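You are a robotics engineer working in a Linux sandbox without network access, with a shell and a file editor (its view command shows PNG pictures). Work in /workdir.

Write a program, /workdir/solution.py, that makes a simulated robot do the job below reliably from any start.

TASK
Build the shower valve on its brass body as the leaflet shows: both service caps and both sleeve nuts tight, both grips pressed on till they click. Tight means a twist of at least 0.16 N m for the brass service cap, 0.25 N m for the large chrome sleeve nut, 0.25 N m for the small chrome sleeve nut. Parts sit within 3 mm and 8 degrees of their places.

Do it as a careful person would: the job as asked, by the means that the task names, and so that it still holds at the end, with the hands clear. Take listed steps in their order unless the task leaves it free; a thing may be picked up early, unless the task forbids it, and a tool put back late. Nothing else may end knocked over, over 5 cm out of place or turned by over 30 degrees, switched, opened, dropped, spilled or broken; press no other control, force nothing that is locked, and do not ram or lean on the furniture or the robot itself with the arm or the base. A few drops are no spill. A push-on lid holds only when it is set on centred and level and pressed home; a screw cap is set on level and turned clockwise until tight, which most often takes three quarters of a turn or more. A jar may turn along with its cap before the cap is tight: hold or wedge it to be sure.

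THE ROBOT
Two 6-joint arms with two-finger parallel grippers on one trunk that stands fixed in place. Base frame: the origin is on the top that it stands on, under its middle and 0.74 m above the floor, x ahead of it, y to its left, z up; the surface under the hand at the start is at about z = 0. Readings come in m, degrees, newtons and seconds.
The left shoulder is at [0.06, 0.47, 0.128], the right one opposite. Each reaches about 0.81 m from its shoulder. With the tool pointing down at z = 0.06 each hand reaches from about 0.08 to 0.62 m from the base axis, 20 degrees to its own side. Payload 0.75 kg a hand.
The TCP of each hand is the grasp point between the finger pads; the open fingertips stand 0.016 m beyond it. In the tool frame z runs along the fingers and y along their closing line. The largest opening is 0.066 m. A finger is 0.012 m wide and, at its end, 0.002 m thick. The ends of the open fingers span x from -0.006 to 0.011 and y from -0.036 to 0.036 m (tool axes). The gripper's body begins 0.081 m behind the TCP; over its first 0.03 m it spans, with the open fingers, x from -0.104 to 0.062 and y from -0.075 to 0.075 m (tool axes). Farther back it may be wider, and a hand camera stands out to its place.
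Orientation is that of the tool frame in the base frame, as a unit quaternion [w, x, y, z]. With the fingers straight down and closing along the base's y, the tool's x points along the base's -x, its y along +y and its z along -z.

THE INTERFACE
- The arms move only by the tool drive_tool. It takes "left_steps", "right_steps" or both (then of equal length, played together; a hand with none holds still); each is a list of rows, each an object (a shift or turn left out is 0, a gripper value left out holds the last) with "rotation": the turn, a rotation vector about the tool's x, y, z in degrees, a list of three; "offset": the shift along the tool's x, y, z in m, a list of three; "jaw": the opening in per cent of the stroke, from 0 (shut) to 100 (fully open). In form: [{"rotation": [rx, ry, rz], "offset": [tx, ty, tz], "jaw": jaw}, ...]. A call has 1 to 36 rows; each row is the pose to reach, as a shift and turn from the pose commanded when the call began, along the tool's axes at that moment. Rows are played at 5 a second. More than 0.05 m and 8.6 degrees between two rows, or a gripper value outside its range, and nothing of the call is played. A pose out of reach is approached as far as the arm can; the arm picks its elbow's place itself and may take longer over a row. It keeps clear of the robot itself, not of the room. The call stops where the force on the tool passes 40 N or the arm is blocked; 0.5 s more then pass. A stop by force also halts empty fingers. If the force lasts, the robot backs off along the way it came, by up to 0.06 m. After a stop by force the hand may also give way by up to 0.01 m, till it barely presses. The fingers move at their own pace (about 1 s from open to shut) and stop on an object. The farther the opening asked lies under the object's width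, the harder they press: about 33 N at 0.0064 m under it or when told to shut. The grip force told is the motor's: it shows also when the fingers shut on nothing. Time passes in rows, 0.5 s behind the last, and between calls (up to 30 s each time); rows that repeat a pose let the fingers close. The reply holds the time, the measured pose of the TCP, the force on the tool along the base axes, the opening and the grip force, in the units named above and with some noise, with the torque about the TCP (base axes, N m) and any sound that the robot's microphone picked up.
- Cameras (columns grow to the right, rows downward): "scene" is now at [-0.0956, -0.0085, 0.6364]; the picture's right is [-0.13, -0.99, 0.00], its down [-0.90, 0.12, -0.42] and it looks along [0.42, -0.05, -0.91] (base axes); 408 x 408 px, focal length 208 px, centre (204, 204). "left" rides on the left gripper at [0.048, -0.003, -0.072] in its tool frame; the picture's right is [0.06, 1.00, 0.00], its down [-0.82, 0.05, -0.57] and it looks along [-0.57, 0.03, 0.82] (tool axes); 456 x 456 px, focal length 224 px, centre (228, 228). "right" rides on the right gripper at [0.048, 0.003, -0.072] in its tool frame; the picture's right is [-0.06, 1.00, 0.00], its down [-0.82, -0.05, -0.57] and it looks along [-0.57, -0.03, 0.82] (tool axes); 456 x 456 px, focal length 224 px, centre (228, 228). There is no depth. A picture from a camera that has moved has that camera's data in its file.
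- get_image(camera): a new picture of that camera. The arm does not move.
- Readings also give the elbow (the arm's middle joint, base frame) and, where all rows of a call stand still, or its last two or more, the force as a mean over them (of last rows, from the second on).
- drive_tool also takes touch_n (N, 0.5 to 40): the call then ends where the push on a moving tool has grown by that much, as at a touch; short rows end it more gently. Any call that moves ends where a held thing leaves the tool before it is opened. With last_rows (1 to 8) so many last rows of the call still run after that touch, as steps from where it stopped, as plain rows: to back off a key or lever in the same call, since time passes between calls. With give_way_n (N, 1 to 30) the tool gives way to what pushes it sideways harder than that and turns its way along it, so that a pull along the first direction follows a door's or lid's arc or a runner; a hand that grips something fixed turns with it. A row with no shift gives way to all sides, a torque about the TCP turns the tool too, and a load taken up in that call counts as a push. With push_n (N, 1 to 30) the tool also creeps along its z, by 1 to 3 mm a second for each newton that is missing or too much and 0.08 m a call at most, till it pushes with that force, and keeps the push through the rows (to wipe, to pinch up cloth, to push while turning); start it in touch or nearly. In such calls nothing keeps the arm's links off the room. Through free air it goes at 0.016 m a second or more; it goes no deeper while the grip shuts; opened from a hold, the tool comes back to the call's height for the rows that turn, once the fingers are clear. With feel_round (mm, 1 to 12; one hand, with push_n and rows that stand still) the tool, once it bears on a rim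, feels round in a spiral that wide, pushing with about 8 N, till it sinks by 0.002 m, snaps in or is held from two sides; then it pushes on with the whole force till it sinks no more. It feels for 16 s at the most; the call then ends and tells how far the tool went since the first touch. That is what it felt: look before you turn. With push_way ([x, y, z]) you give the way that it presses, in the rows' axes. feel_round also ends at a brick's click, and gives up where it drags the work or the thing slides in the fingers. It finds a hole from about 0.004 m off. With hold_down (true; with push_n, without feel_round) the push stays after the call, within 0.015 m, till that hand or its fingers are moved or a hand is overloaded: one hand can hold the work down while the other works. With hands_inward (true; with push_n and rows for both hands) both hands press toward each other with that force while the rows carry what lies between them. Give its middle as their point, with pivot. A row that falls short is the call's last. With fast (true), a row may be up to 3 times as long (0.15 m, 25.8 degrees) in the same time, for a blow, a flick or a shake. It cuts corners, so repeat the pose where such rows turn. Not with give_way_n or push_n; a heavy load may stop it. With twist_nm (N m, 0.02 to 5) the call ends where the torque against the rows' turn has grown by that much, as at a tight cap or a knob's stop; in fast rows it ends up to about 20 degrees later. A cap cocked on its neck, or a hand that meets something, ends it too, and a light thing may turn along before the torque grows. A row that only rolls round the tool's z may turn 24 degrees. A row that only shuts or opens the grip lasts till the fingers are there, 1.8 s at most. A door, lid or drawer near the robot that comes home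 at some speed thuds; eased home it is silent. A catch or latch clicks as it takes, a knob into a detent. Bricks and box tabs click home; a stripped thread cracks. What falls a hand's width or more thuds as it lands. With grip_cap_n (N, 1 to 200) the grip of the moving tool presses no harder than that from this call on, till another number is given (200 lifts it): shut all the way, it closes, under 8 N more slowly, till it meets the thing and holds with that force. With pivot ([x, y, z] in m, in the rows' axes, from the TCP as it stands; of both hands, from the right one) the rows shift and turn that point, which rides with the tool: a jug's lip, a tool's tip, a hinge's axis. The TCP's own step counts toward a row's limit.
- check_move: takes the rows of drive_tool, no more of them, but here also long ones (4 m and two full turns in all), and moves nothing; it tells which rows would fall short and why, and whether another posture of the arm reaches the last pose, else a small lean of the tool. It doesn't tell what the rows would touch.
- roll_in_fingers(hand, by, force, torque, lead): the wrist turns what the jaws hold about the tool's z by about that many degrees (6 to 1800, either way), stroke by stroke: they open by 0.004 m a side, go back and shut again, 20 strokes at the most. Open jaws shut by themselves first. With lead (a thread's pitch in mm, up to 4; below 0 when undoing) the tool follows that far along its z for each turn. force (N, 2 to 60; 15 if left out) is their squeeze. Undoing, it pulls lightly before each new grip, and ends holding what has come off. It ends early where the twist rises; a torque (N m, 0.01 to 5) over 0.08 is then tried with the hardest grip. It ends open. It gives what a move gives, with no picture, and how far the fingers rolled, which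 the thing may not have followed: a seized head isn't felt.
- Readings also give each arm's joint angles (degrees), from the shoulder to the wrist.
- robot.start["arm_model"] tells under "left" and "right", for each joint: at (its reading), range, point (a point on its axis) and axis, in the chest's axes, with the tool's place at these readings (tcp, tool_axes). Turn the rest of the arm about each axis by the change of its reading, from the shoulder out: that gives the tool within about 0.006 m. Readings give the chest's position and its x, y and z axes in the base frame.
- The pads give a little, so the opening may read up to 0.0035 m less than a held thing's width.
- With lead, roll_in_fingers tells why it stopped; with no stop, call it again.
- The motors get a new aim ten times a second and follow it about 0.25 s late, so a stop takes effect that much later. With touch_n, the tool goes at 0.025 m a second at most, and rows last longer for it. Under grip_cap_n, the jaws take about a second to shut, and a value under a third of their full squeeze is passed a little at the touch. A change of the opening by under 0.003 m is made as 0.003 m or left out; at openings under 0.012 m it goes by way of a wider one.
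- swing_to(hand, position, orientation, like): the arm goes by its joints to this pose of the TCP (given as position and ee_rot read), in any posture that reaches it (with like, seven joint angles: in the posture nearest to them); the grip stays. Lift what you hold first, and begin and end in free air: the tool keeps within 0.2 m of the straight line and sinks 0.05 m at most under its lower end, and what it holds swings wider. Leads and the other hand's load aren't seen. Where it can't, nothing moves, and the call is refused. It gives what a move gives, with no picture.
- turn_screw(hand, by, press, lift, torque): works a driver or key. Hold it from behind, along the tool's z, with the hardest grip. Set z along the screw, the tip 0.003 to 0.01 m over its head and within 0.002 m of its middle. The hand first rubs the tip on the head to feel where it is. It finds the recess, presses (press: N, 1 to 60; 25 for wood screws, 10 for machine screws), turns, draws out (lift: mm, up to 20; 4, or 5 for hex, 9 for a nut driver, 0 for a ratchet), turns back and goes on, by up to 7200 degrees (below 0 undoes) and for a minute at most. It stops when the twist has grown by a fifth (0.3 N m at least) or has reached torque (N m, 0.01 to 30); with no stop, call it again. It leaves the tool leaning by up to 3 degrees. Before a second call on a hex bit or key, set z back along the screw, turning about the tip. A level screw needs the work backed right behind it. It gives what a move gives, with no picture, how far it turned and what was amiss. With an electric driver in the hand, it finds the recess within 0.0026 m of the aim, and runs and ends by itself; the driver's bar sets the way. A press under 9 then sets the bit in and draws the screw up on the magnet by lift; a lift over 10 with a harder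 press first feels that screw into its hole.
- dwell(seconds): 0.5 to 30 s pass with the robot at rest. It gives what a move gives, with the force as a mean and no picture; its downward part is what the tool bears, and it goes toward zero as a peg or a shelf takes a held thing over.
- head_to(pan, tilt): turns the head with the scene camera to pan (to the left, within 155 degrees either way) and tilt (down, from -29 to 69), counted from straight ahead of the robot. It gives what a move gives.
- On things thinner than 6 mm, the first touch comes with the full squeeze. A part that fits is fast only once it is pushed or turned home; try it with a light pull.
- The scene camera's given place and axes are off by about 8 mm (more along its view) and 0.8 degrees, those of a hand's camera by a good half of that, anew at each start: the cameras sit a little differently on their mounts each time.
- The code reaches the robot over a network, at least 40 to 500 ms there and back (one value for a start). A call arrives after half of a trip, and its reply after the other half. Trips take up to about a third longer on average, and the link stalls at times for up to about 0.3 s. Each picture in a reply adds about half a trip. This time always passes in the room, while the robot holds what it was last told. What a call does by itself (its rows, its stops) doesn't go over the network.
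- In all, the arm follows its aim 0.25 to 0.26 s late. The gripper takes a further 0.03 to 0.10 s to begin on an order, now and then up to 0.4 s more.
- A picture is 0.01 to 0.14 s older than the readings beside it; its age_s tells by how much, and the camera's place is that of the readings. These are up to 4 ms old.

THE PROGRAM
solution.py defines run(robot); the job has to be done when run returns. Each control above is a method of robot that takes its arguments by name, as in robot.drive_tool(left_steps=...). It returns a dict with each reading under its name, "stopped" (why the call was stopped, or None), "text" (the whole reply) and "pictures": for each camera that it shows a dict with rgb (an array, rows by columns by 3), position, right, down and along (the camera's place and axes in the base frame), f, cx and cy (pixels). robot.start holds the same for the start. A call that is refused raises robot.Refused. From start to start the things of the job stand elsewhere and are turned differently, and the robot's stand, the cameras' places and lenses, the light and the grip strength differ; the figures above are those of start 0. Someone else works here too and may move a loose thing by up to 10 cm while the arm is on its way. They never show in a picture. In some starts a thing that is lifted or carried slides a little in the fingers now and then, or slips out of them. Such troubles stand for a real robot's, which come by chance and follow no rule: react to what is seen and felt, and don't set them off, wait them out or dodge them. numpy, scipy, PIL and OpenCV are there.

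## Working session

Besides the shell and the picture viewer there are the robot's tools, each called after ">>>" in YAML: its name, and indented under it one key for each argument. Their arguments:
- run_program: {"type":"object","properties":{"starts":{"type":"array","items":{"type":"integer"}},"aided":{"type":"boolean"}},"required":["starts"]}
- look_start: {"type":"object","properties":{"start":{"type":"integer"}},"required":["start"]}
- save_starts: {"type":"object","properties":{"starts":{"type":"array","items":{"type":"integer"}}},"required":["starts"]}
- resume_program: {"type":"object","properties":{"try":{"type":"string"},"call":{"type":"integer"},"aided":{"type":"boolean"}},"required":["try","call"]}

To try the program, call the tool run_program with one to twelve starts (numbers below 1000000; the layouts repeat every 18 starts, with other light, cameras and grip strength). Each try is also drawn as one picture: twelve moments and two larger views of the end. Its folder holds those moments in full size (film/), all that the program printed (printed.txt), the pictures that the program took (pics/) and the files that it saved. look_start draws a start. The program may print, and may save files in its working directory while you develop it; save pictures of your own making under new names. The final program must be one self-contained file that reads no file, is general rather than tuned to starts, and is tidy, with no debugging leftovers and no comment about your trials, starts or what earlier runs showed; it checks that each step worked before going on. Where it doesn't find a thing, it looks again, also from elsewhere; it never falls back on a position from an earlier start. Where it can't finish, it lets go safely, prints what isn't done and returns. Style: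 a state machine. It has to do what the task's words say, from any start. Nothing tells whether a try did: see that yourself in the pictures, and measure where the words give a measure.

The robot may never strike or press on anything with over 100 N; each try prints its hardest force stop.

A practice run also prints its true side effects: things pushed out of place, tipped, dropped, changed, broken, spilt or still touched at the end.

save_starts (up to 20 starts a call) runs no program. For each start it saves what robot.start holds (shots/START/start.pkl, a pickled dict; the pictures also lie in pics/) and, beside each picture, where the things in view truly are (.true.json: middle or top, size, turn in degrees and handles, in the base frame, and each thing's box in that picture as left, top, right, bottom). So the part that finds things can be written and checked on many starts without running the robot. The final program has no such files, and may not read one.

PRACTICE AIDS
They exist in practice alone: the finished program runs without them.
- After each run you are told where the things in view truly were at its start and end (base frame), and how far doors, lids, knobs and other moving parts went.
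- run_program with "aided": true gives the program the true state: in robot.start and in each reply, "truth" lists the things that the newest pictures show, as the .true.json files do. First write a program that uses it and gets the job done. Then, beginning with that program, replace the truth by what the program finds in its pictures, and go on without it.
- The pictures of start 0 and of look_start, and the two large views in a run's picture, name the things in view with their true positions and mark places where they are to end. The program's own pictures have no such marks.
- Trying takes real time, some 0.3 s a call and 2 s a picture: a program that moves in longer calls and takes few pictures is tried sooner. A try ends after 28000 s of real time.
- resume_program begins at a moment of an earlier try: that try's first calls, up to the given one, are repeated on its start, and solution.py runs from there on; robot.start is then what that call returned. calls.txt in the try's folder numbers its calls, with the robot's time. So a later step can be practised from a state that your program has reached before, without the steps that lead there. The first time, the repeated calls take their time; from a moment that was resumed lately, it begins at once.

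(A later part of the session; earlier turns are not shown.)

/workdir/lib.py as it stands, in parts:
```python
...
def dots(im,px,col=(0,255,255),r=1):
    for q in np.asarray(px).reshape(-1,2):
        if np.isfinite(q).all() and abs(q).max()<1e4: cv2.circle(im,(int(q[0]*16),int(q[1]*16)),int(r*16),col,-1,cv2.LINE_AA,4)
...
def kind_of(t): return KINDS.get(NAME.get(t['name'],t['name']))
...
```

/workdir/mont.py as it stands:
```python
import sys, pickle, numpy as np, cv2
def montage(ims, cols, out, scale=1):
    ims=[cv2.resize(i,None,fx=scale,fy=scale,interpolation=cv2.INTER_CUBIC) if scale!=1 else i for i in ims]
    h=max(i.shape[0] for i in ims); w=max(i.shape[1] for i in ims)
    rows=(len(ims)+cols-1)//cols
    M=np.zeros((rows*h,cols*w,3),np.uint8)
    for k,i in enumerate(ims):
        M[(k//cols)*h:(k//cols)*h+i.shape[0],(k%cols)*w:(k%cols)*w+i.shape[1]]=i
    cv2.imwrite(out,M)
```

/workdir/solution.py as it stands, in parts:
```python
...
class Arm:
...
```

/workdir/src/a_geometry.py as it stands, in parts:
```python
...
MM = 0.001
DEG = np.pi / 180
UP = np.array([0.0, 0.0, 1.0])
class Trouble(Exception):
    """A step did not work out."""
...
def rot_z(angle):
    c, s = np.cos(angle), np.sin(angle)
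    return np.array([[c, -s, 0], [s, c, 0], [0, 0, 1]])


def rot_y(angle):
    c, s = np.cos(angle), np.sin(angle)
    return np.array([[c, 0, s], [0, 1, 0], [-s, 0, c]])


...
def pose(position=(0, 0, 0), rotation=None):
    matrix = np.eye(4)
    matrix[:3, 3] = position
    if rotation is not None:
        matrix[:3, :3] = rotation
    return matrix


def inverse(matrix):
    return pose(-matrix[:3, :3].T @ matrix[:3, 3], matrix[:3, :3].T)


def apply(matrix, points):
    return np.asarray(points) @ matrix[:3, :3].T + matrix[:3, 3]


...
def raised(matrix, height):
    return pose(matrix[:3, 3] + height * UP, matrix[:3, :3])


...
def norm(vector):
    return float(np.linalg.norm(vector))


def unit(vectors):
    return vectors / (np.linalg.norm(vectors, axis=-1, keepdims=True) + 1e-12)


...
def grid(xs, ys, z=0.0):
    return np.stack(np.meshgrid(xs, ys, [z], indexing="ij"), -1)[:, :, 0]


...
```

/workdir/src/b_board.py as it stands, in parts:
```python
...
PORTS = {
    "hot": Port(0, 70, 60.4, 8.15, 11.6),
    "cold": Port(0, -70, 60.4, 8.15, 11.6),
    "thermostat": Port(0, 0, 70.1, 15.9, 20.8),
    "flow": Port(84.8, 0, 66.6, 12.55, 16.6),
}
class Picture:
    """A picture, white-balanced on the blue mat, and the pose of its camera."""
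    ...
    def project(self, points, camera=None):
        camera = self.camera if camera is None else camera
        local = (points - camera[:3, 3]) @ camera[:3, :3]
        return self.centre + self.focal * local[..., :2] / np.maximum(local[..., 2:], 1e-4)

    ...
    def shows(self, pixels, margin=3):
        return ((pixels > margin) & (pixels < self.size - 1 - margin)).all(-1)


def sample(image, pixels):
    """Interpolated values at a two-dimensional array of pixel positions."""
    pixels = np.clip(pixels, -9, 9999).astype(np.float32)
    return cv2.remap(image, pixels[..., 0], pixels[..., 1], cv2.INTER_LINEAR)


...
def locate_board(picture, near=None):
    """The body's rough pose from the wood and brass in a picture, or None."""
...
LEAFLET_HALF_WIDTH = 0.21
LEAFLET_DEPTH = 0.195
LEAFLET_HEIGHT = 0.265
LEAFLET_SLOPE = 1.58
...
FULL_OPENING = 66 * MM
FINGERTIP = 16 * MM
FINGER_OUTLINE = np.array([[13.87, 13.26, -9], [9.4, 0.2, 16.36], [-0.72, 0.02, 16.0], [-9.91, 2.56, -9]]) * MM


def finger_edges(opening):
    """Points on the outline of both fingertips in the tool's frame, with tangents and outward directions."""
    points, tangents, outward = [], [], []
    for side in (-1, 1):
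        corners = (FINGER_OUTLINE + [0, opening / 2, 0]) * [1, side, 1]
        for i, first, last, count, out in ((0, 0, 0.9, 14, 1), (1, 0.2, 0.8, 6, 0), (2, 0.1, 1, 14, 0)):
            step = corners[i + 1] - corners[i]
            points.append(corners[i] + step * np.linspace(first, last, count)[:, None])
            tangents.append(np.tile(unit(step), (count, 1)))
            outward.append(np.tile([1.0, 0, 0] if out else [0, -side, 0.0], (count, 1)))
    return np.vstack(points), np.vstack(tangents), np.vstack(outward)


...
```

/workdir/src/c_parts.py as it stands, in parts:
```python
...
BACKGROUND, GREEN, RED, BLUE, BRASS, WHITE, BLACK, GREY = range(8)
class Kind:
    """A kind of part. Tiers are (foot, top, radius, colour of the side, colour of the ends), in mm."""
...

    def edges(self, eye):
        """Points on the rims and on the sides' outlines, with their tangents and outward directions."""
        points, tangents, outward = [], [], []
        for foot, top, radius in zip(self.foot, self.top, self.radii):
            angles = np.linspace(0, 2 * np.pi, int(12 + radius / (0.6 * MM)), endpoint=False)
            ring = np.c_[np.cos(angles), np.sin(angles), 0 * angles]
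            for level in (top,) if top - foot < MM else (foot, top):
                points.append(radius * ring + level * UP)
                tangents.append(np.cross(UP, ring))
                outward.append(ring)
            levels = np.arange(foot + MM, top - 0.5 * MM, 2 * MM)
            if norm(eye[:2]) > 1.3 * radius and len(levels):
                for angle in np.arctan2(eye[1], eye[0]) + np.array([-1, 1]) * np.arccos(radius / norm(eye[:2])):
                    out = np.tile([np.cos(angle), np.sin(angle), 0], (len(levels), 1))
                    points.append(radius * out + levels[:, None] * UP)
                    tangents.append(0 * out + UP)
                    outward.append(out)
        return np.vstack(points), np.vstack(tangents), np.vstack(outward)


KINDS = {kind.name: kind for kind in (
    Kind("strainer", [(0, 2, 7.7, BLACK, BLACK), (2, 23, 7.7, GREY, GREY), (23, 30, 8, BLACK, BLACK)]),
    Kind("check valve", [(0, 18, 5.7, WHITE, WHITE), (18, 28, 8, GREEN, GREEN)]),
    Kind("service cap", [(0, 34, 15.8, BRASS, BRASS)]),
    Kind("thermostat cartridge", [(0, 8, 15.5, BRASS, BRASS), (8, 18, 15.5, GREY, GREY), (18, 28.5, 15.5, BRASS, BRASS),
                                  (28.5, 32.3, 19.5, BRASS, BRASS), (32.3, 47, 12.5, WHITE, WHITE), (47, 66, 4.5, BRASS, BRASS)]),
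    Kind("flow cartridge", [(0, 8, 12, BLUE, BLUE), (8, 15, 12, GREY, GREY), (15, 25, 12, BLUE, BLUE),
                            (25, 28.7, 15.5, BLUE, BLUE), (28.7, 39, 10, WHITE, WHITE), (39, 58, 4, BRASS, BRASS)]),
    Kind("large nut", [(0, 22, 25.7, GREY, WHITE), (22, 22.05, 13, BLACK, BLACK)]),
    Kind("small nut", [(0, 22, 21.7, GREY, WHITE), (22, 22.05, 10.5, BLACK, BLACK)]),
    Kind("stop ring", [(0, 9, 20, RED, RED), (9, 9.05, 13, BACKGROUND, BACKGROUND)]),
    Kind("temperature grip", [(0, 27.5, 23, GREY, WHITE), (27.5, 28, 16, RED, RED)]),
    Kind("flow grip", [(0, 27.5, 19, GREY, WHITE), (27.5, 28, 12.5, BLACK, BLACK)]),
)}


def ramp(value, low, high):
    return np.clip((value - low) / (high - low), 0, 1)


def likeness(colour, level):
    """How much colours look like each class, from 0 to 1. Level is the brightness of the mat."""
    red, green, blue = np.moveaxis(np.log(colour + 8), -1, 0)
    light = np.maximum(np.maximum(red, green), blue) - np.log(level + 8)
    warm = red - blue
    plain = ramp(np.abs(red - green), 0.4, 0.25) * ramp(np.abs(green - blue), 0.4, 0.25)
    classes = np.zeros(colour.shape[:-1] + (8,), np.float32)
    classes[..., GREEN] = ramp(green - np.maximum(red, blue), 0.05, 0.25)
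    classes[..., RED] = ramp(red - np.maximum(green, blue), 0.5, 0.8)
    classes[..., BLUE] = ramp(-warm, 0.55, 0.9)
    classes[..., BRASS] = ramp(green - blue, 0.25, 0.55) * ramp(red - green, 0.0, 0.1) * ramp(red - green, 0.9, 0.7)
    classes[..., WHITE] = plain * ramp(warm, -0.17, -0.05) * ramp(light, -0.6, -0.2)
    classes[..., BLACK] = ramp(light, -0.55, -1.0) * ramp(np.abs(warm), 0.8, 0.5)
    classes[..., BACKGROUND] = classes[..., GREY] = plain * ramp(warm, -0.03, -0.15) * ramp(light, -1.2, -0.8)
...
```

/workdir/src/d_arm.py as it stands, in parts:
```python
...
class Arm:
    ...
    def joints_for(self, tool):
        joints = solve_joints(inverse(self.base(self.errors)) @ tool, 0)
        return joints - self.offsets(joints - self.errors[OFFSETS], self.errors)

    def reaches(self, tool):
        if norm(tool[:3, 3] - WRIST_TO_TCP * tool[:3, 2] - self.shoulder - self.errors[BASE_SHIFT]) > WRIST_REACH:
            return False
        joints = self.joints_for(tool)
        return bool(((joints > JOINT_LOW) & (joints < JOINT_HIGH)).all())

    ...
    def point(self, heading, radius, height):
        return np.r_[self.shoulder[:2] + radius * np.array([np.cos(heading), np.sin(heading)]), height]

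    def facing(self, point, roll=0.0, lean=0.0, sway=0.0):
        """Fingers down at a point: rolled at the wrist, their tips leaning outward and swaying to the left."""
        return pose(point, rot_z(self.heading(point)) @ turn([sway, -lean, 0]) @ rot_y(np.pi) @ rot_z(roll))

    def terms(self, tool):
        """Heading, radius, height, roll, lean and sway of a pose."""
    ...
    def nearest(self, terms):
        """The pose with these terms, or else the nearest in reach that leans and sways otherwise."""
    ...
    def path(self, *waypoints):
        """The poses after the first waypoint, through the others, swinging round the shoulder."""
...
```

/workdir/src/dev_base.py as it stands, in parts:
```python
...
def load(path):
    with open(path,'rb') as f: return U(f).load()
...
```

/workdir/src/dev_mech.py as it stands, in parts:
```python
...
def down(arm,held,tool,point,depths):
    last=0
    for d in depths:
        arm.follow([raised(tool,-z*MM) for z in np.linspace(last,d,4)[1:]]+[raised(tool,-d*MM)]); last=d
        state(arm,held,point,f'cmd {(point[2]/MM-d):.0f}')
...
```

View /workdir/v/a.png

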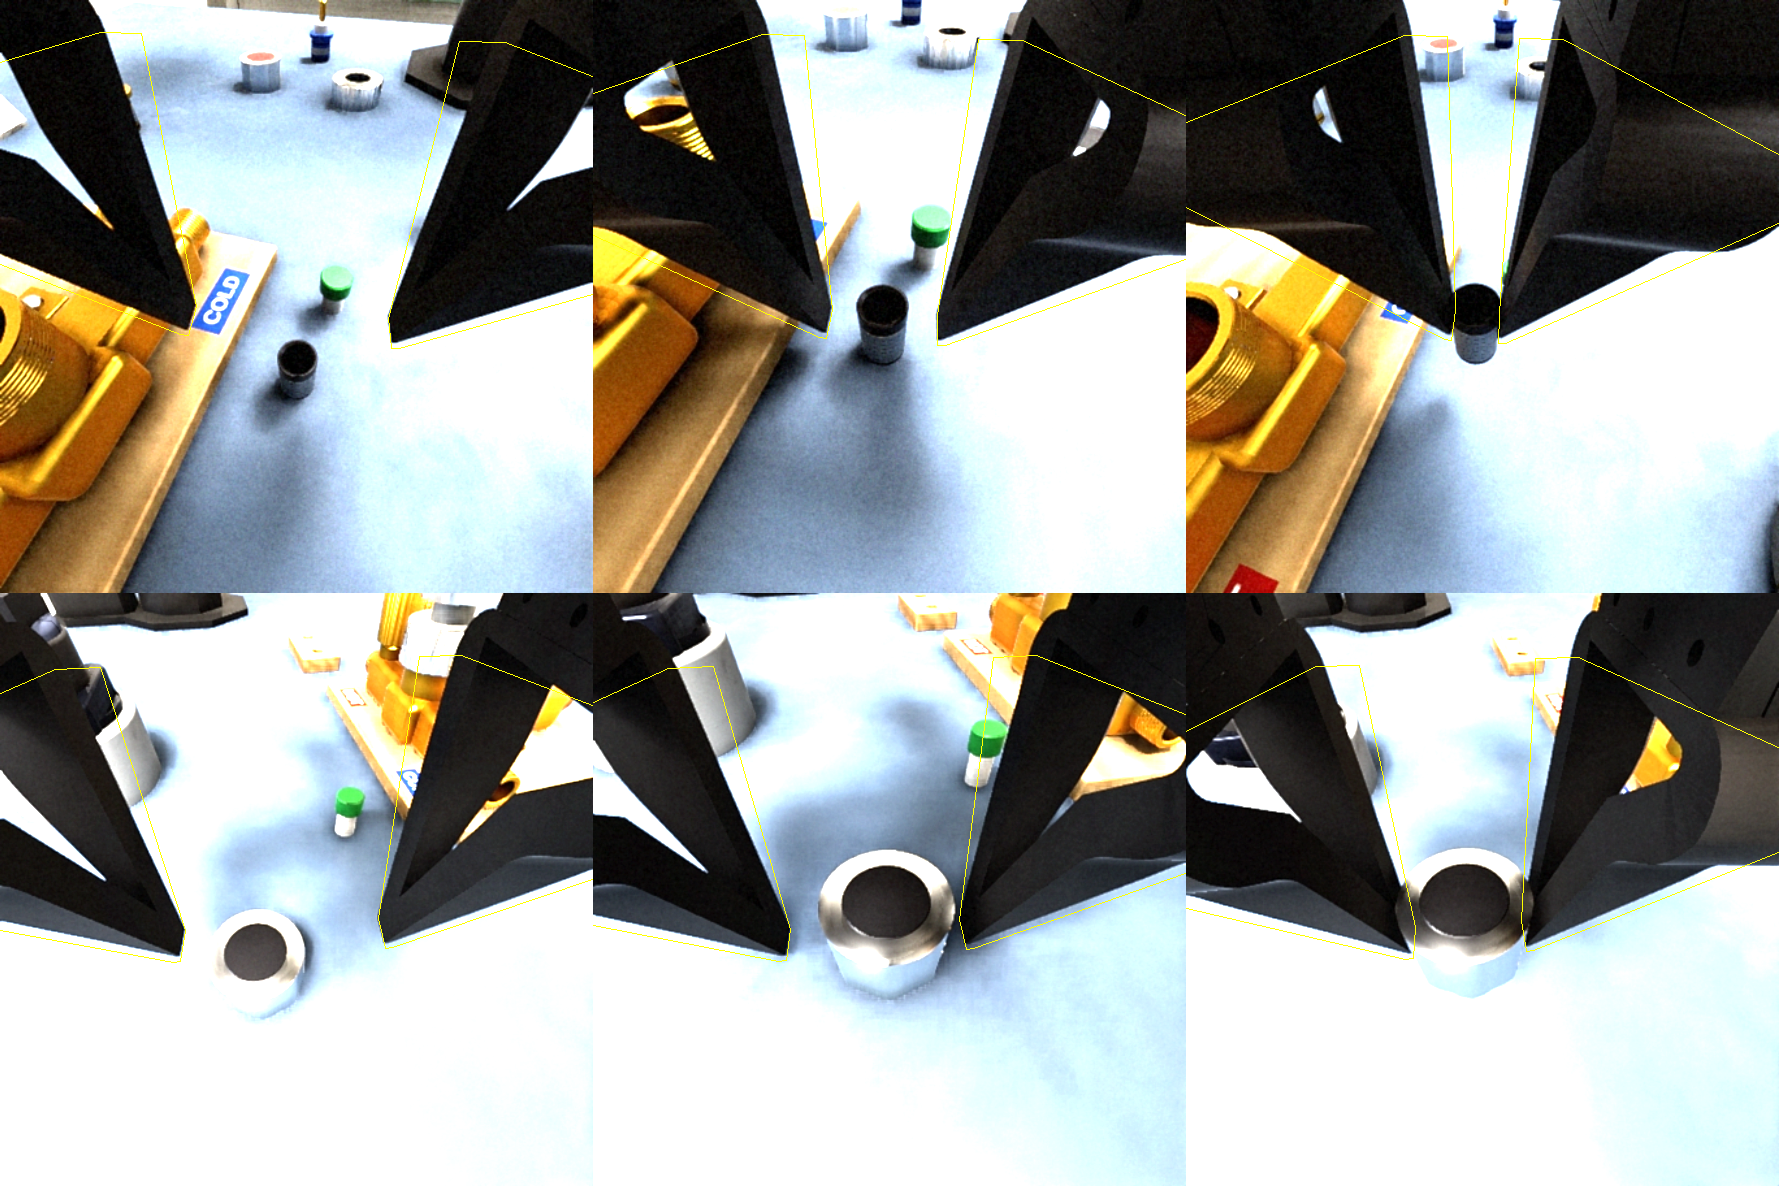

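```bash
cd /workdir; cat > src/e_scene.py <<'E'


# --------------------------------------------------------------------------
# What stands on the table, and ways for a hand that keep clear of it.
# --------------------------------------------------------------------------

FINGER_SECTIONS = np.array([[-81, -35, 28, 8, 42], [-50, -27, 22, 5, 33], [-9, -10, 14, 0, 13.5], [16, -1, 10, 0, 2.5]]) * MM
HAND_BOXES = np.array([[[-35, -75, -130], [35, 75, -81]], [[30, -25, -110], [65, 25, -62]],
                       [[-104, -40, -140], [-30, 40, -81]], [[-45, -45, -220], [45, 45, -130]]]) * MM
BODY_BOXES = np.array([[[-45, -115, 0], [140, 115, 12]], [[-16, -112, 0], [16, 112, 47]],
                       [[-24, -24, 0], [125, 24, 53]]]) * MM
HOLDER_BOX = np.array([[-50, -22, 0], [50, 22, 14]]) * MM
POLE_TIERS = ((52 * MM, 48 * MM), (38 * MM, 95 * MM), (24 * MM, 1.0))
POLE_LEAN = 0.15
ARM_BASE_TIERS = ((108 * MM, 12 * MM), (68 * MM, 170 * MM))
TALLEST_LOOSE = 66 * MM
HAND_MARGIN = 6 * MM
TIGHT_GAP, EASY_GAP = 1.5 * MM, 10 * MM


def box_distance(points, box):
    return np.maximum(box[0] - points, points - box[1]).max(-1)


def post_distance(points, centre, tiers):
    radius = np.linalg.norm(points[..., :2] - centre[..., :2], axis=-1)
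    return np.min([np.maximum(radius - width, points[..., 2] - top) for width, top in tiers], 0)


def box_lattice(box, step):
    """Points on the surface of a box."""
    axes = [np.linspace(low, high, int((high - low) / spacing) + 2) for low, high, spacing in zip(*box, step)]
    points = np.stack(np.meshgrid(*axes), -1).reshape(-1, 3)
    return points[box_distance(points, box) > -1e-9]


HAND_POINTS = np.vstack([box_lattice(box, (25 * MM, 25 * MM, 50 * MM)) for box in HAND_BOXES])


def finger_points(opening):
    points = []
    for z in np.array([16, 10, 3, -5, -15, -27, -40, -55, -70]) * MM:
        back, front, inner, outer = (np.interp(z, FINGER_SECTIONS[:, 0], column) for column in FINGER_SECTIONS.T[1:])
        points += [[x, side * (y + opening / 2), z]
                   for x in (back, (back + front) / 2, front) for y in (inner, outer) for side in (-1, 1)]
    return np.array(points)


class Scene:
    def __init__(self, arms):
        self.arms = arms
        self.body = self.leaflet = self.holder = None
        self.loose = []
        self.stacks = {name: [] for name in PORTS}

    def port(self, name):
        return self.body @ pose(PORTS[name].place)

    def distance(self, points, ignore=()):
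        """How far points are at least from the things on the table, but for the parts and ports to ignore."""
        local = apply(inverse(self.body), points)
        gaps = [box_distance(local, box) for box in BODY_BOXES]
        parts = list(self.loose)
        for name, port in PORTS.items():
            if name not in ignore:
                gaps.append(post_distance(local, port.place, [(port.outer, port.edge_height + MM)]))
                parts += self.stacks[name]
        low, high = points.reshape(-1, 3).min(0), points.reshape(-1, 3).max(0)
        for part in parts:
            if part not in ignore and box_distance(part.middle, np.array([low, high])) < 60 * MM:
                gaps.append(part.kind.distance(apply(inverse(part.pose), points)))
        if self.holder is not None:
            gaps.append(box_distance(apply(inverse(self.holder), points), HOLDER_BOX))
        x, y, z = np.moveaxis(apply(inverse(self.leaflet), points), -1, 0)
        gaps.append(np.max([(z - LEAFLET_SLOPE * x) / np.hypot(1, LEAFLET_SLOPE), x - LEAFLET_DEPTH,
                            np.abs(y) - LEAFLET_HALF_WIDTH, z - LEAFLET_HEIGHT], 0) - HAND_MARGIN)
        gaps.append(post_distance(points, points[..., 2:] * [-POLE_LEAN, 0], POLE_TIERS) - HAND_MARGIN)
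        gaps += [post_distance(points, arm.shoulder, ARM_BASE_TIERS) - HAND_MARGIN for arm in self.arms]
        return np.min(gaps, 0)

    def clearance(self, tools, opening, load=None, ignore=(), floor=-EASY_GAP):
        """For each pose of a hand, how far it and its load are from everything."""
        tools, gaps = np.array(tools), []
        near = finger_points(opening) if load is None else np.vstack([finger_points(opening), load.outline()])
        for local, margin, level in ((near, 0, floor), (HAND_POINTS, HAND_MARGIN, max(floor, 0))):
            points = local @ tools[:, :3, :3].transpose(0, 2, 1) + tools[:, None, :3, 3]
            gaps.append(np.minimum(self.distance(points, ignore), points[..., 2] - level).min(1) - margin)
        return np.min(gaps, 0)

    def route(self, arm, end, opening, load=None):
        """Poses that rise, cross the table as low as is safe and come down onto end."""
        start, best = arm.tool, (0.0, None)
        ends = [arm.terms(start), arm.terms(end)]
        for height in max(start[2, 3], end[2, 3]) + np.arange(0, 0.2, 0.02):
            above = [np.r_[terms[:2], height, terms[3:]] for terms in ends]
            for radius in (1.0, 0.44, 0.34):
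                drawn_in = [np.r_[terms[0], min(terms[1], radius), terms[2:]] for terms in above]
                corners = [arm.nearest(terms) for terms in (above[0], *drawn_in, above[1])]
                across = corners[:1] + arm.path(*corners)
                gap = self.clearance(across, opening, load, floor=TALLEST_LOOSE).min()
                if gap > best[0]:
                    best = gap, arm.path(start, *corners, end)
                if gap > 1.5 * EASY_GAP:
                    return best[1] or [end]
        if best[1] is None:
            raise Trouble(f"no clear way for the {arm.side} hand")
        return best[1] or [end]

    def stance(self, arm, frames, grip, opening, lift, ignore):
        """The cost and the pose of the best way to set a hand, given in the part's frame, on any of the frames."""
        tools = [frame @ grip for frame in frames]
        tools = [tool for tool in tools if arm.reaches(tool) and arm.reaches(raised(tool, lift))]
        if not tools:
            return np.inf, None
        gaps = np.min([self.clearance([raised(tool, share * lift) for tool in tools], opening, ignore=ignore)
                       for share in (0, 0.5, 1)], 0)
        _, radius, _, roll, _, sway = np.array([arm.terms(tool) for tool in tools]).T
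        costs = 25 * ramp(gaps, EASY_GAP, TIGHT_GAP) + 20 * radius + 1.5 * np.abs(roll) + 10 * np.abs(sway)
        costs[gaps < TIGHT_GAP] = np.inf
        return costs.min(), tools[costs.argmin()]


def all_round(frame):
    """A frame turned about its z in even steps."""
    return [frame @ pose(rotation=rot_z(yaw)) for yaw in np.arange(0, 360, 12) * DEG]
E
python3 - <<'E'
p='/workdir/src/b_board.py'; s=open(p).read()
s=s.replace('''def finger_edges(opening):''','''FINGER_HULL = np.array([[9.8, 0, 16.6], [-1.2, 0, 16.3], [9.8, 2.5, 16.6], [14.5, 14, -9], [-10.5, 2, -9],
                        [22, 35, -50], [24, 48, -58], [-34, 6, -75], [-20, 70, -75]]) * MM


def finger_mask(picture, growth):
    """The pixels that the fingers cover, and those up to growth pixels from them."""
    mask = np.zeros(picture.rgb.shape[:2], np.uint8)
    for side in (-1, 1):
        pixels = picture.project((FINGER_HULL + [0, picture.opening / 2, 0]) * [1, side, 1], picture.mount)
        cv2.fillConvexPoly(mask, cv2.convexHull(pixels.round().astype(np.int32)), 1)
    return cv2.dilate(mask, np.ones((2 * growth + 1,) * 2)) > 0


def finger_edges(opening):''').replace("-9]]) * MM\n\n\nFINGER_HULL","-9]]) * MM\nFINGER_HULL")
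open(p,'w').write(s)
p='/workdir/src/c_parts.py'; s=open(p).read()
s=s.replace('''    def edges(self, eye):''','''    def distance(self, points):
        """How far points in the part's frame are at least from it."""
        radius, height = np.linalg.norm(points[..., :2], axis=-1, keepdims=True), points[..., 2:]
        return np.maximum(radius - self.radii, np.maximum(self.foot - height, height - self.top)).min(-1)

    def edges(self, eye):''')
a=s.index('KINDS = {'); b=s.index('def ramp')
s=s[:a]+'''KINDS = {kind.name: kind for kind in (
    Kind("strainer", [(0, 2, 7.5, BLACK, BLACK), (2, 23, 7.5, GREY, GREY), (23, 30, 7.8, BLACK, BLACK)]),
    Kind("check valve", [(0, 18, 5.55, WHITE, WHITE), (18, 28, 7.8, GREEN, GREEN)]),
    Kind("service cap", [(0, 34, 15.5, BRASS, BRASS)]),
    Kind("thermostat cartridge", [(0, 8, 15.5, BRASS, BRASS), (8, 18, 15.5, GREY, GREY), (18, 28.5, 15.5, BRASS, BRASS),
                                  (28.5, 32.3, 19.5, BRASS, BRASS), (32.3, 47, 12.5, WHITE, WHITE), (47, 66, 4.5, BRASS, BRASS)]),
    Kind("flow cartridge", [(0, 8, 12, BLUE, BLUE), (8, 15, 12, GREY, GREY), (15, 25, 12, BLUE, BLUE),
                            (25, 28.7, 15.5, BLUE, BLUE), (28.7, 39, 9.7, WHITE, WHITE), (39, 58, 4, BRASS, BRASS)]),
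    Kind("large nut", [(0, 22, 25.3, GREY, WHITE), (22, 22.05, 13, BLACK, BLACK)]),
    Kind("small nut", [(0, 22, 21.3, GREY, WHITE), (22, 22.05, 10.3, BLACK, BLACK)]),
    Kind("stop ring", [(0, 9, 19.85, RED, RED), (9, 9.05, 12.8, BACKGROUND, BACKGROUND)]),
    Kind("temperature grip", [(0, 27.5, 22.5, GREY, WHITE), (27.5, 28, 15.6, RED, RED)]),
    Kind("flow grip", [(0, 27.5, 18.5, GREY, WHITE), (27.5, 28, 12.2, BLACK, BLACK)]),
)}


class Part:
    """A part and its pose: on the table, on the body or, while it is held, in the tool's frame."""

    def __init__(self, kind, place):
        self.kind, self.pose = kind, place

    @property
    def middle(self):
        return apply(self.pose, self.kind.height / 2 * UP)

    def outline(self):
        angles = np.arange(8) * np.pi / 4
        rim = self.kind.radius * np.c_[np.cos(angles), np.sin(angles), 0 * angles]
        return apply(self.pose, np.vstack([rim, rim + self.kind.height * UP]))


'''+s[b:]
open(p,'w').write(s)
E
cat >> lib.py <<'E'
class FakeRobot:
    def __init__(s,n): s.start=pickle.load(open(f'/workdir/shots/{n}/start.pkl','rb'))
E
cat > t6.py <<'E'
exec(open('/workdir/lib.py').read())
def view_of(arm,target,distance,roll=0,lean=0,sway=0):
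    ray=unit(np.array([-0.2,0,1.0])); eye=arm.nominal_mount[:3,3]
    for extra in np.arange(0,60,2)*DEG:
        tool=arm.facing(target,roll,lean+extra,sway)
        tool[:3,3]-=tool[:3,:3]@(eye+ray*distance)
        if arm.reaches(tool) and arm.reaches(raised(tool,0.02)): return tool
r=FakeRobot(0); arms=[Arm(r,'left'),Arm(r,'right')]
T=grid(np.arange(0.7,-0.1,-0.004),np.arange(0.75,-0.75,-0.004),0.015)
best=np.full(T.shape[:2],9.0); cnt=np.zeros(T.shape[:2])
for arm in arms:
    p=Picture(r.start['pictures'][arm.side]); p.mount=arm.mount; p.opening=0.066; m=finger_mask(p,12)
    for h,rad,d,lean in [(-15,0.27,0.3,0),(35,0.27,0.3,0),(85,0.3,0.3,0),(80,0.47,0.3,10),(48,0.5,0.3,10),(18,0.5,0.3,10),(-12,0.5,0.3,10)]:
        t=view_of(arm,arm.point(-arm.sign*h*DEG,rad,0),d,0,lean*DEG); print(arm.terms(t)/[DEG,1,1,DEG,DEG,DEG],arm.joints_for(t)/DEG)
        p.camera=t@arm.mount; px=p.project(T); ok=p.shows(px,15)&(sample(m.astype(np.float32),px)<0.5)
        dist=np.linalg.norm(T-p.camera[:3,3],axis=-1)
        best=np.where(ok,np.minimum(best,dist),best); cnt+=ok&(dist<0.45)
im=cv2.applyColorMap((ramp(best,0.25,0.55)*255).astype(np.uint8),cv2.COLORMAP_JET)
im2=cv2.applyColorMap((ramp(cnt,0,4)*255).astype(np.uint8),cv2.COLORMAP_VIRIDIS)
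for things in pickle.load(open('layouts.pkl','rb')).values():
    for t in things:
        if kind_of(t):
            for i in (im,im2): dots(i,[(0.75-t['centre'][1])/0.004,(0.7-t['centre'][0])/0.004],(255,255,255),1)
cv2.imwrite('v/a.png',cv2.resize(np.hstack([im,im2]),None,fx=2,fy=2))
E
python3 t6.py | head -7
```

```text
[15.85  0.26  0.22  0.85 -0.    0.  ] [ 15.85 -18.81 110.31  -0.    88.5    0.85]
[-34.15   0.26   0.22   0.85  -0.     0.  ] [-34.15 -18.81 110.31  -0.    88.5    0.85]
[-84.24   0.29   0.22   0.76  -0.     0.  ] [-84.24 -13.16 105.14  -0.    88.02   0.76]
[-79.48   0.42   0.22   0.52  10.    -0.09] [-79.43   5.15  86.07  -0.1   78.78   0.58]
[-47.51   0.45   0.22   0.49  10.    -0.09] [-47.47  11.1   78.11  -0.09  80.79   0.54]
[-17.51   0.45   0.22   0.49  10.    -0.09] [-17.47  11.1   78.11  -0.09  80.79   0.54]
[12.49  0.45  0.22  0.49 10.   -0.09] [12.53 11.1  78.11 -0.09 80.79  0.54]
```

View /workdir/v/a.png

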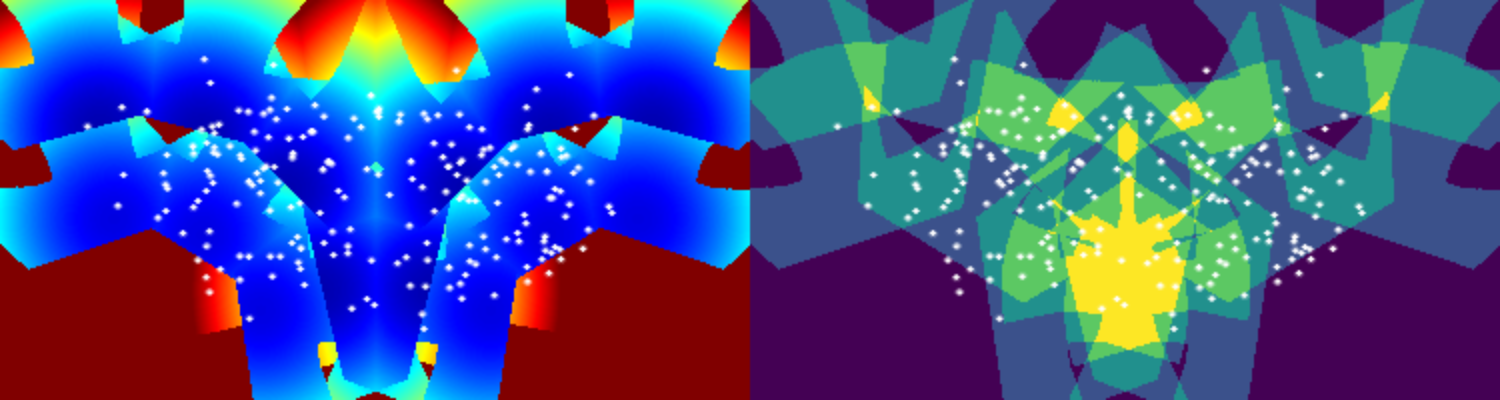

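```bash
cd /workdir; sed -i 's/for h,rad,d,lean in \[.*\]:/for h,rad,d,lean in [(5,0.17,0.3,-18),(65,0.17,0.3,-18),(85,0.36,0.3,-5),(58,0.5,0.3,10),(42,0.34,0.3,-5),(25,0.46,0.3,5),(0,0.38,0.3,0)]:/' t6.py; python3 t6.py | head -7
```

```text
[ -4.04   0.23   0.22   0.96 -18.     0.3 ] [ -4.24 -12.7  108.04   0.24 102.66   0.77]
[-64.04   0.23   0.22   0.96 -18.     0.3 ] [-64.24 -12.7  108.04   0.24 102.66   0.77]
[-84.4    0.37   0.22   0.6   -5.     0.05] [-84.43   5.19  84.57   0.05  95.24   0.57]
[-57.51   0.45   0.22   0.49  10.    -0.09] [-57.47  11.1   78.11  -0.09  80.79   0.54]
[-41.37   0.35   0.22   0.63  -5.     0.06] [-41.4    1.33  89.42   0.05  94.25   0.6 ]
[-24.49   0.43   0.22   0.51   5.    -0.04] [-24.47  10.41  77.97  -0.05  86.62   0.53]
[ 0.6   0.37  0.22  0.6  -0.    0.  ] [ 0.6   1.91 88.57 -0.   89.52  0.6 ]
```

View /workdir/v/a.png

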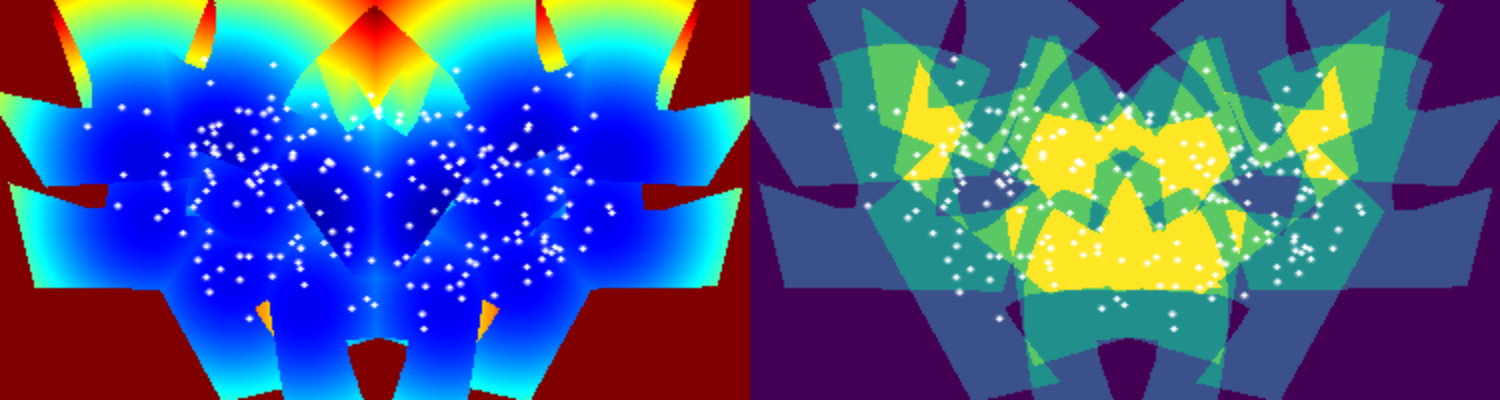

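```bash
cd /workdir; cat > src/f_plan.py <<'E'


# --------------------------------------------------------------------------
# How each kind of part is held and fitted, and where the hand stands for it.
# --------------------------------------------------------------------------

class Handling:
    """Heights are in mm: of the fingertips above the part's foot, or of its foot above the table.

    width, tip, shoulder: the part's width where it is held, the fingertips' height and the top of that tier
    entered: under this height the part is past every rim that it can catch on
    rest, seat: its height when set on, and when home
    push: for a push fit, the opening and the height at which the fingertips press, and the force in N
    torque: for a thread, the twist in N m that counts as tight
    """

    def __init__(self, width, tip, shoulder, entered, rest, seat, push=None, torque=None, clicks=False):
        self.width, self.tip, self.shoulder = width * MM, tip * MM, shoulder * MM
        self.entered, self.rest, self.seat = entered * MM, rest * MM, seat * MM
        self.torque, self.clicks = torque, clicks
        if push:
            self.push_opening, self.push_height, self.push_force = push[0] * MM, push[1] * MM, push[2]

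    @property
    def opening(self):
        return min(self.width + 16 * MM, FULL_OPENING)

    def grip(self, tilt):
        """The tool's pose in the part's frame, tilted about the fingers' closing line with the camera down."""
        rotation = rot_y(np.pi - tilt)
        overlap = min(self.shoulder - self.tip, 12 * MM)
        position = -rotation @ [PAD_X, 0, FINGERTIP - overlap / 2]
        corners = np.array([[x, 0, FINGERTIP] for x in FINGER_SECTIONS[-1, 1:3]]) @ rotation.T
        position[2] = self.tip - corners[:, 2].min()
        return pose(position, rotation)


PAD_X = 3 * MM
HANDLING = {
    "strainer": Handling(15.6, 21, 30, 56, 43, 42, push=(10, 30, 12)),
    "check valve": Handling(15.6, 19.5, 28, 66, 55, 54, push=(6, 28, 15)),
    "service cap": Handling(31, 14, 34, 59.3, 57, 52, torque=0.16),
    "thermostat cartridge": Handling(25, 34.5, 47, 68.7, 43, 43, push=(13, 47, 34)),
    "flow cartridge": Handling(19.4, 30.5, 39, 65.4, 43, 43, push=(11, 39, 34)),
    "large nut": Handling(51, 6, 22, 66.5, 63, 58, torque=0.25),
    "small nut": Handling(42.5, 6, 22, 63, 59.5, 55, torque=0.25),
    "stop ring": Handling(39.7, 2.5, 9, 86, 81, 80, push=(30, 9, 20)),
    "temperature grip": Handling(45, 10, 28, 100, 90, 90, push=(6, 28, 34), clicks=True),
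    "flow grip": Handling(37, 10, 28, 92, 82.5, 82.5, push=(6, 28, 34), clicks=True),
}
LEAFLET_STEPS = (
    ("strainer", "hot"), ("strainer", "cold"), ("check valve", "hot"), ("check valve", "cold"),
    ("service cap", "hot"), ("service cap", "cold"), ("thermostat cartridge", "thermostat"),
    ("flow cartridge", "flow"), ("large nut", "thermostat"), ("small nut", "flow"), ("stop ring", "thermostat"),
    ("temperature grip", "thermostat"), ("flow grip", "flow"),
)
TILTS = np.array([0, 8, -8, 16, -16, 24, -24, 32]) * DEG
HOVER_GAP = 12 * MM


def pick_lift(kind):
    """How far above its grip the hand hovers, so that the fingertips are clear of the part."""
    return kind.height - HANDLING[kind.name].tip + HOVER_GAP


def stack_top(scene, port):
    return max([PORTS[port].edge_height + MM] + [part.pose[2, 3] + part.kind.height for part in scene.stacks[port]])


def pick_stance(scene, arm, part, grip):
    return scene.stance(arm, all_round(part.pose), grip, HANDLING[part.kind.name].opening, pick_lift(part.kind), [part])


def port_stance(scene, arm, kind, port, grip):
    """The cost and the pose of the hand that holds a part where it comes to rest on a port."""
    handling = HANDLING[kind.name]
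    lift = max(stack_top(scene, port) + 8 * MM - handling.rest, pick_lift(kind))
    return scene.stance(arm, all_round(raised(scene.port(port), handling.rest)), grip, handling.opening, lift, [port])


def plan_transfer(scene, part, port):
    """The cost, arm and grip with which a part best goes from the table straight to a port."""
    best = (np.inf, None, None)
    for tilt in TILTS:
        grip = HANDLING[part.kind.name].grip(tilt)
        for arm in scene.arms:
            cost = abs(tilt) / DEG
            if cost < best[0]:
                cost += pick_stance(scene, arm, part, grip)[0]
            if cost < best[0]:
                cost += port_stance(scene, arm, part.kind, port, grip)[0]
            if cost < best[0]:
                best = cost, arm, grip
    return best


def view_pose(arm, target, distance, roll=0.0, lean=0.0, sway=0.0):
    """A pose from which the hand's camera sees a point clear of the fingers, or None."""
    sight = arm.nominal_mount[:3, 3] + distance * unit(np.array([-0.2, 0, 1]))
    for extra in np.arange(0, 60, 2) * DEG:
        tool = arm.facing(target, roll, lean + extra, sway)
        tool[:3, 3] -= tool[:3, :3] @ sight
        if arm.reaches(tool) and arm.reaches(raised(tool, 20 * MM)):
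            return tool
    return None
E
cat > t7.py <<'E'
exec(open('/workdir/lib.py').read())
import re
L=pickle.load(open('layouts.pkl','rb'))
for n in range(18):
    r=FakeRobot(n); arms=[Arm(r,'left'),Arm(r,'right')]; sc=Scene(arms)
    pic=Picture(r.start['pictures']['scene']); b=locate_board(pic)
    if b is None: print(n,'no board'); continue
    sc.body=b
    for t in L[n]:
        k=kind_of(t); c=np.array(t['centre'])*[1,1,0]
        if k: sc.loose.append(Part(k,pose(c)))
        elif 'holder' in t['name']: sc.holder=pose(c,rot_z(t['yaw']*DEG))
        else: sc.leaflet=pose(c,rot_z((t['yaw']+90)*DEG))@pose([-0.097,0,0])
    out=[]; t0=time.time()
    for name,port in LEAFLET_STEPS:
        c=[p for p in sc.loose if p.kind.name==name]
        if c:
            plans=[(plan_transfer(sc,p,port),p) for p in c]; (cost,arm,grip),p=min(plans,key=lambda x:x[0][0])
            out.append(f'{name[:2]}{name.split()[-1][0]}:'+(f'{arm.side[0]}{np.degrees(np.arctan2(grip[0,2],-grip[2,2])):.0f}/{cost:.0f}' if arm else 'NONE'))
            sc.loose.remove(p)
        sc.stacks[port].append(Part(KINDS[name],raised(sc.port(port),HANDLING[name].seat)))
    print(n,b[:2,3],' '.join(out),f'{time.time()-t0:.0f}s')
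E
python3 t7.py
```

```text
0 [0.26 0.  ] sts:l0/20 sts:r0/21 chv:l0/17 sec:l0/17 sec:l0/25 thc:r0/19 flc:r0/15 lan:r0/14 smn:l0/24 str:l0/18 teg:r0/16 flg:r0/17 3s
1 [0.29 0.05] sts:l0/15 sts:l0/18 chv:l0/16 chv:l0/19 sec:l0/12 sec:l0/22 thc:r8/29 flc:l0/22 lan:r8/31 smn:l0/19 str:l0/16 teg:r8/27 flg:r16/35 3s
2 [0.25 0.  ] sts:l0/16 sts:l0/22 chv:l0/14 sec:l0/13 sec:l0/22 thc:l0/21 flc:r0/15 lan:r0/18 smn:r0/18 str:l0/17 teg:r0/20 flg:r0/16 2s
3 [0.31 0.06] sts:l0/13 sts:l0/17 chv:l0/17 chv:l0/20 sec:l0/15 sec:l0/22 thc:r8/28 flc:l16/40 lan:r8/25 smn:r-16/39 str:l0/20 teg:r8/29 flg:r24/47 3s
4 [0.33 0.04] sts:l0/22 sts:l16/49 chv:l0/16 chv:l0/20 sec:l0/16 sec:l0/22 thc:r-8/27 flc:r16/40 lan:r8/28 smn:r16/38 str:l0/21 teg:r8/30 flg:l-16/45 4s
5 [ 0.19 -0.01] chv:l0/16 chv:l0/19 sec:l0/13 sec:l0/19 thc:l0/21 flc:l0/22 lan:r0/16 smn:r0/16 str:l0/14 teg:r0/18 flg:r0/16 3s
6 [0.26 0.1 ] sts:l0/14 sts:l0/18 chv:l0/14 sec:l0/12 sec:l0/18 thc:r16/35 flc:r24/46 lan:r16/35 smn:l-8/32 str:l8/29 teg:r16/37 flg:r-24/46 3s
7 [0.32 0.05] sts:l0/18 chv:l0/15 sec:l0/17 sec:l0/19 thc:r8/28 flc:r16/33 lan:r8/28 smn:r16/35 teg:r8/28 flg:r16/39 2s
8 [0.3  0.14] sts:l0/14 sts:l0/18 chv:l0/18 chv:l0/21 sec:l0/12 sec:l0/18 thc:l16/37 flc:NONE lan:l0/20 smn:l16/38 str:l0/16 teg:l16/37 flg:NONE 3s
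9 [0.29 0.03] sts:l0/13 sts:l0/17 chv:l0/16 sec:l0/14 sec:l0/20 thc:r0/18 flc:l16/40 lan:r0/20 smn:r16/32 str:l0/18 teg:r0/14 flg:r16/38 2s
10 [ 0.25 -0.1 ] sts:l0/19 sts:l32/55 chv:l0/21 sec:l0/17 sec:r0/22 thc:r0/16 flc:r0/19 lan:r0/14 smn:r0/14 str:l16/37 teg:r16/37 flg:r0/13 3s
11 [0.32 0.05] sts:l0/18 chv:l8/29 sec:l0/16 sec:l0/19 thc:r8/27 flc:l16/40 lan:r8/32 smn:r24/46 str:l0/18 teg:l0/28 flg:r24/46 3s
12 [ 0.29 -0.05] sts:l0/18 sts:r8/32 sec:l0/15 sec:r16/39 thc:r0/13 flc:r0/19 lan:r0/19 smn:r0/28 str:l8/25 teg:r0/16 flg:r0/15 3s
13 [ 0.2  -0.04] sts:l0/22 chv:l0/19 sec:l0/13 sec:l8/29 thc:r0/16 flc:r0/16 lan:r0/14 smn:r0/14 str:l0/20 teg:r0/19 flg:r0/19 3s
14 [ 0.26 -0.01] sts:l0/17 sts:l8/28 chv:l0/20 sec:l0/20 sec:l-24/57 thc:r0/16 flc:r0/19 lan:r0/16 smn:r0/18 str:l-8/22 teg:r0/19 flg:r0/18 3s
15 [0.26 0.01] sts:l0/14 sts:r0/20 chv:l0/16 sec:l0/15 sec:l0/22 thc:r0/15 flc:r0/20 lan:r0/20 smn:r0/17 str:l0/20 teg:r0/17 flg:r0/19 2s
16 [0.3  0.05] sts:l0/17 chv:l0/15 chv:l0/18 sec:l0/14 sec:l0/20 thc:l0/21 flc:r16/40 lan:r8/24 smn:r16/38 str:l0/14 teg:r8/28 flg:r16/34 3s
17 [ 0.3  -0.05] sts:l0/20 sts:r24/49 chv:l0/19 sec:l0/15 sec:l24/47 thc:r0/14 flc:r0/19 lan:r0/17 smn:r0/17 str:r0/22 teg:r0/17 flg:r0/19 3s
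```

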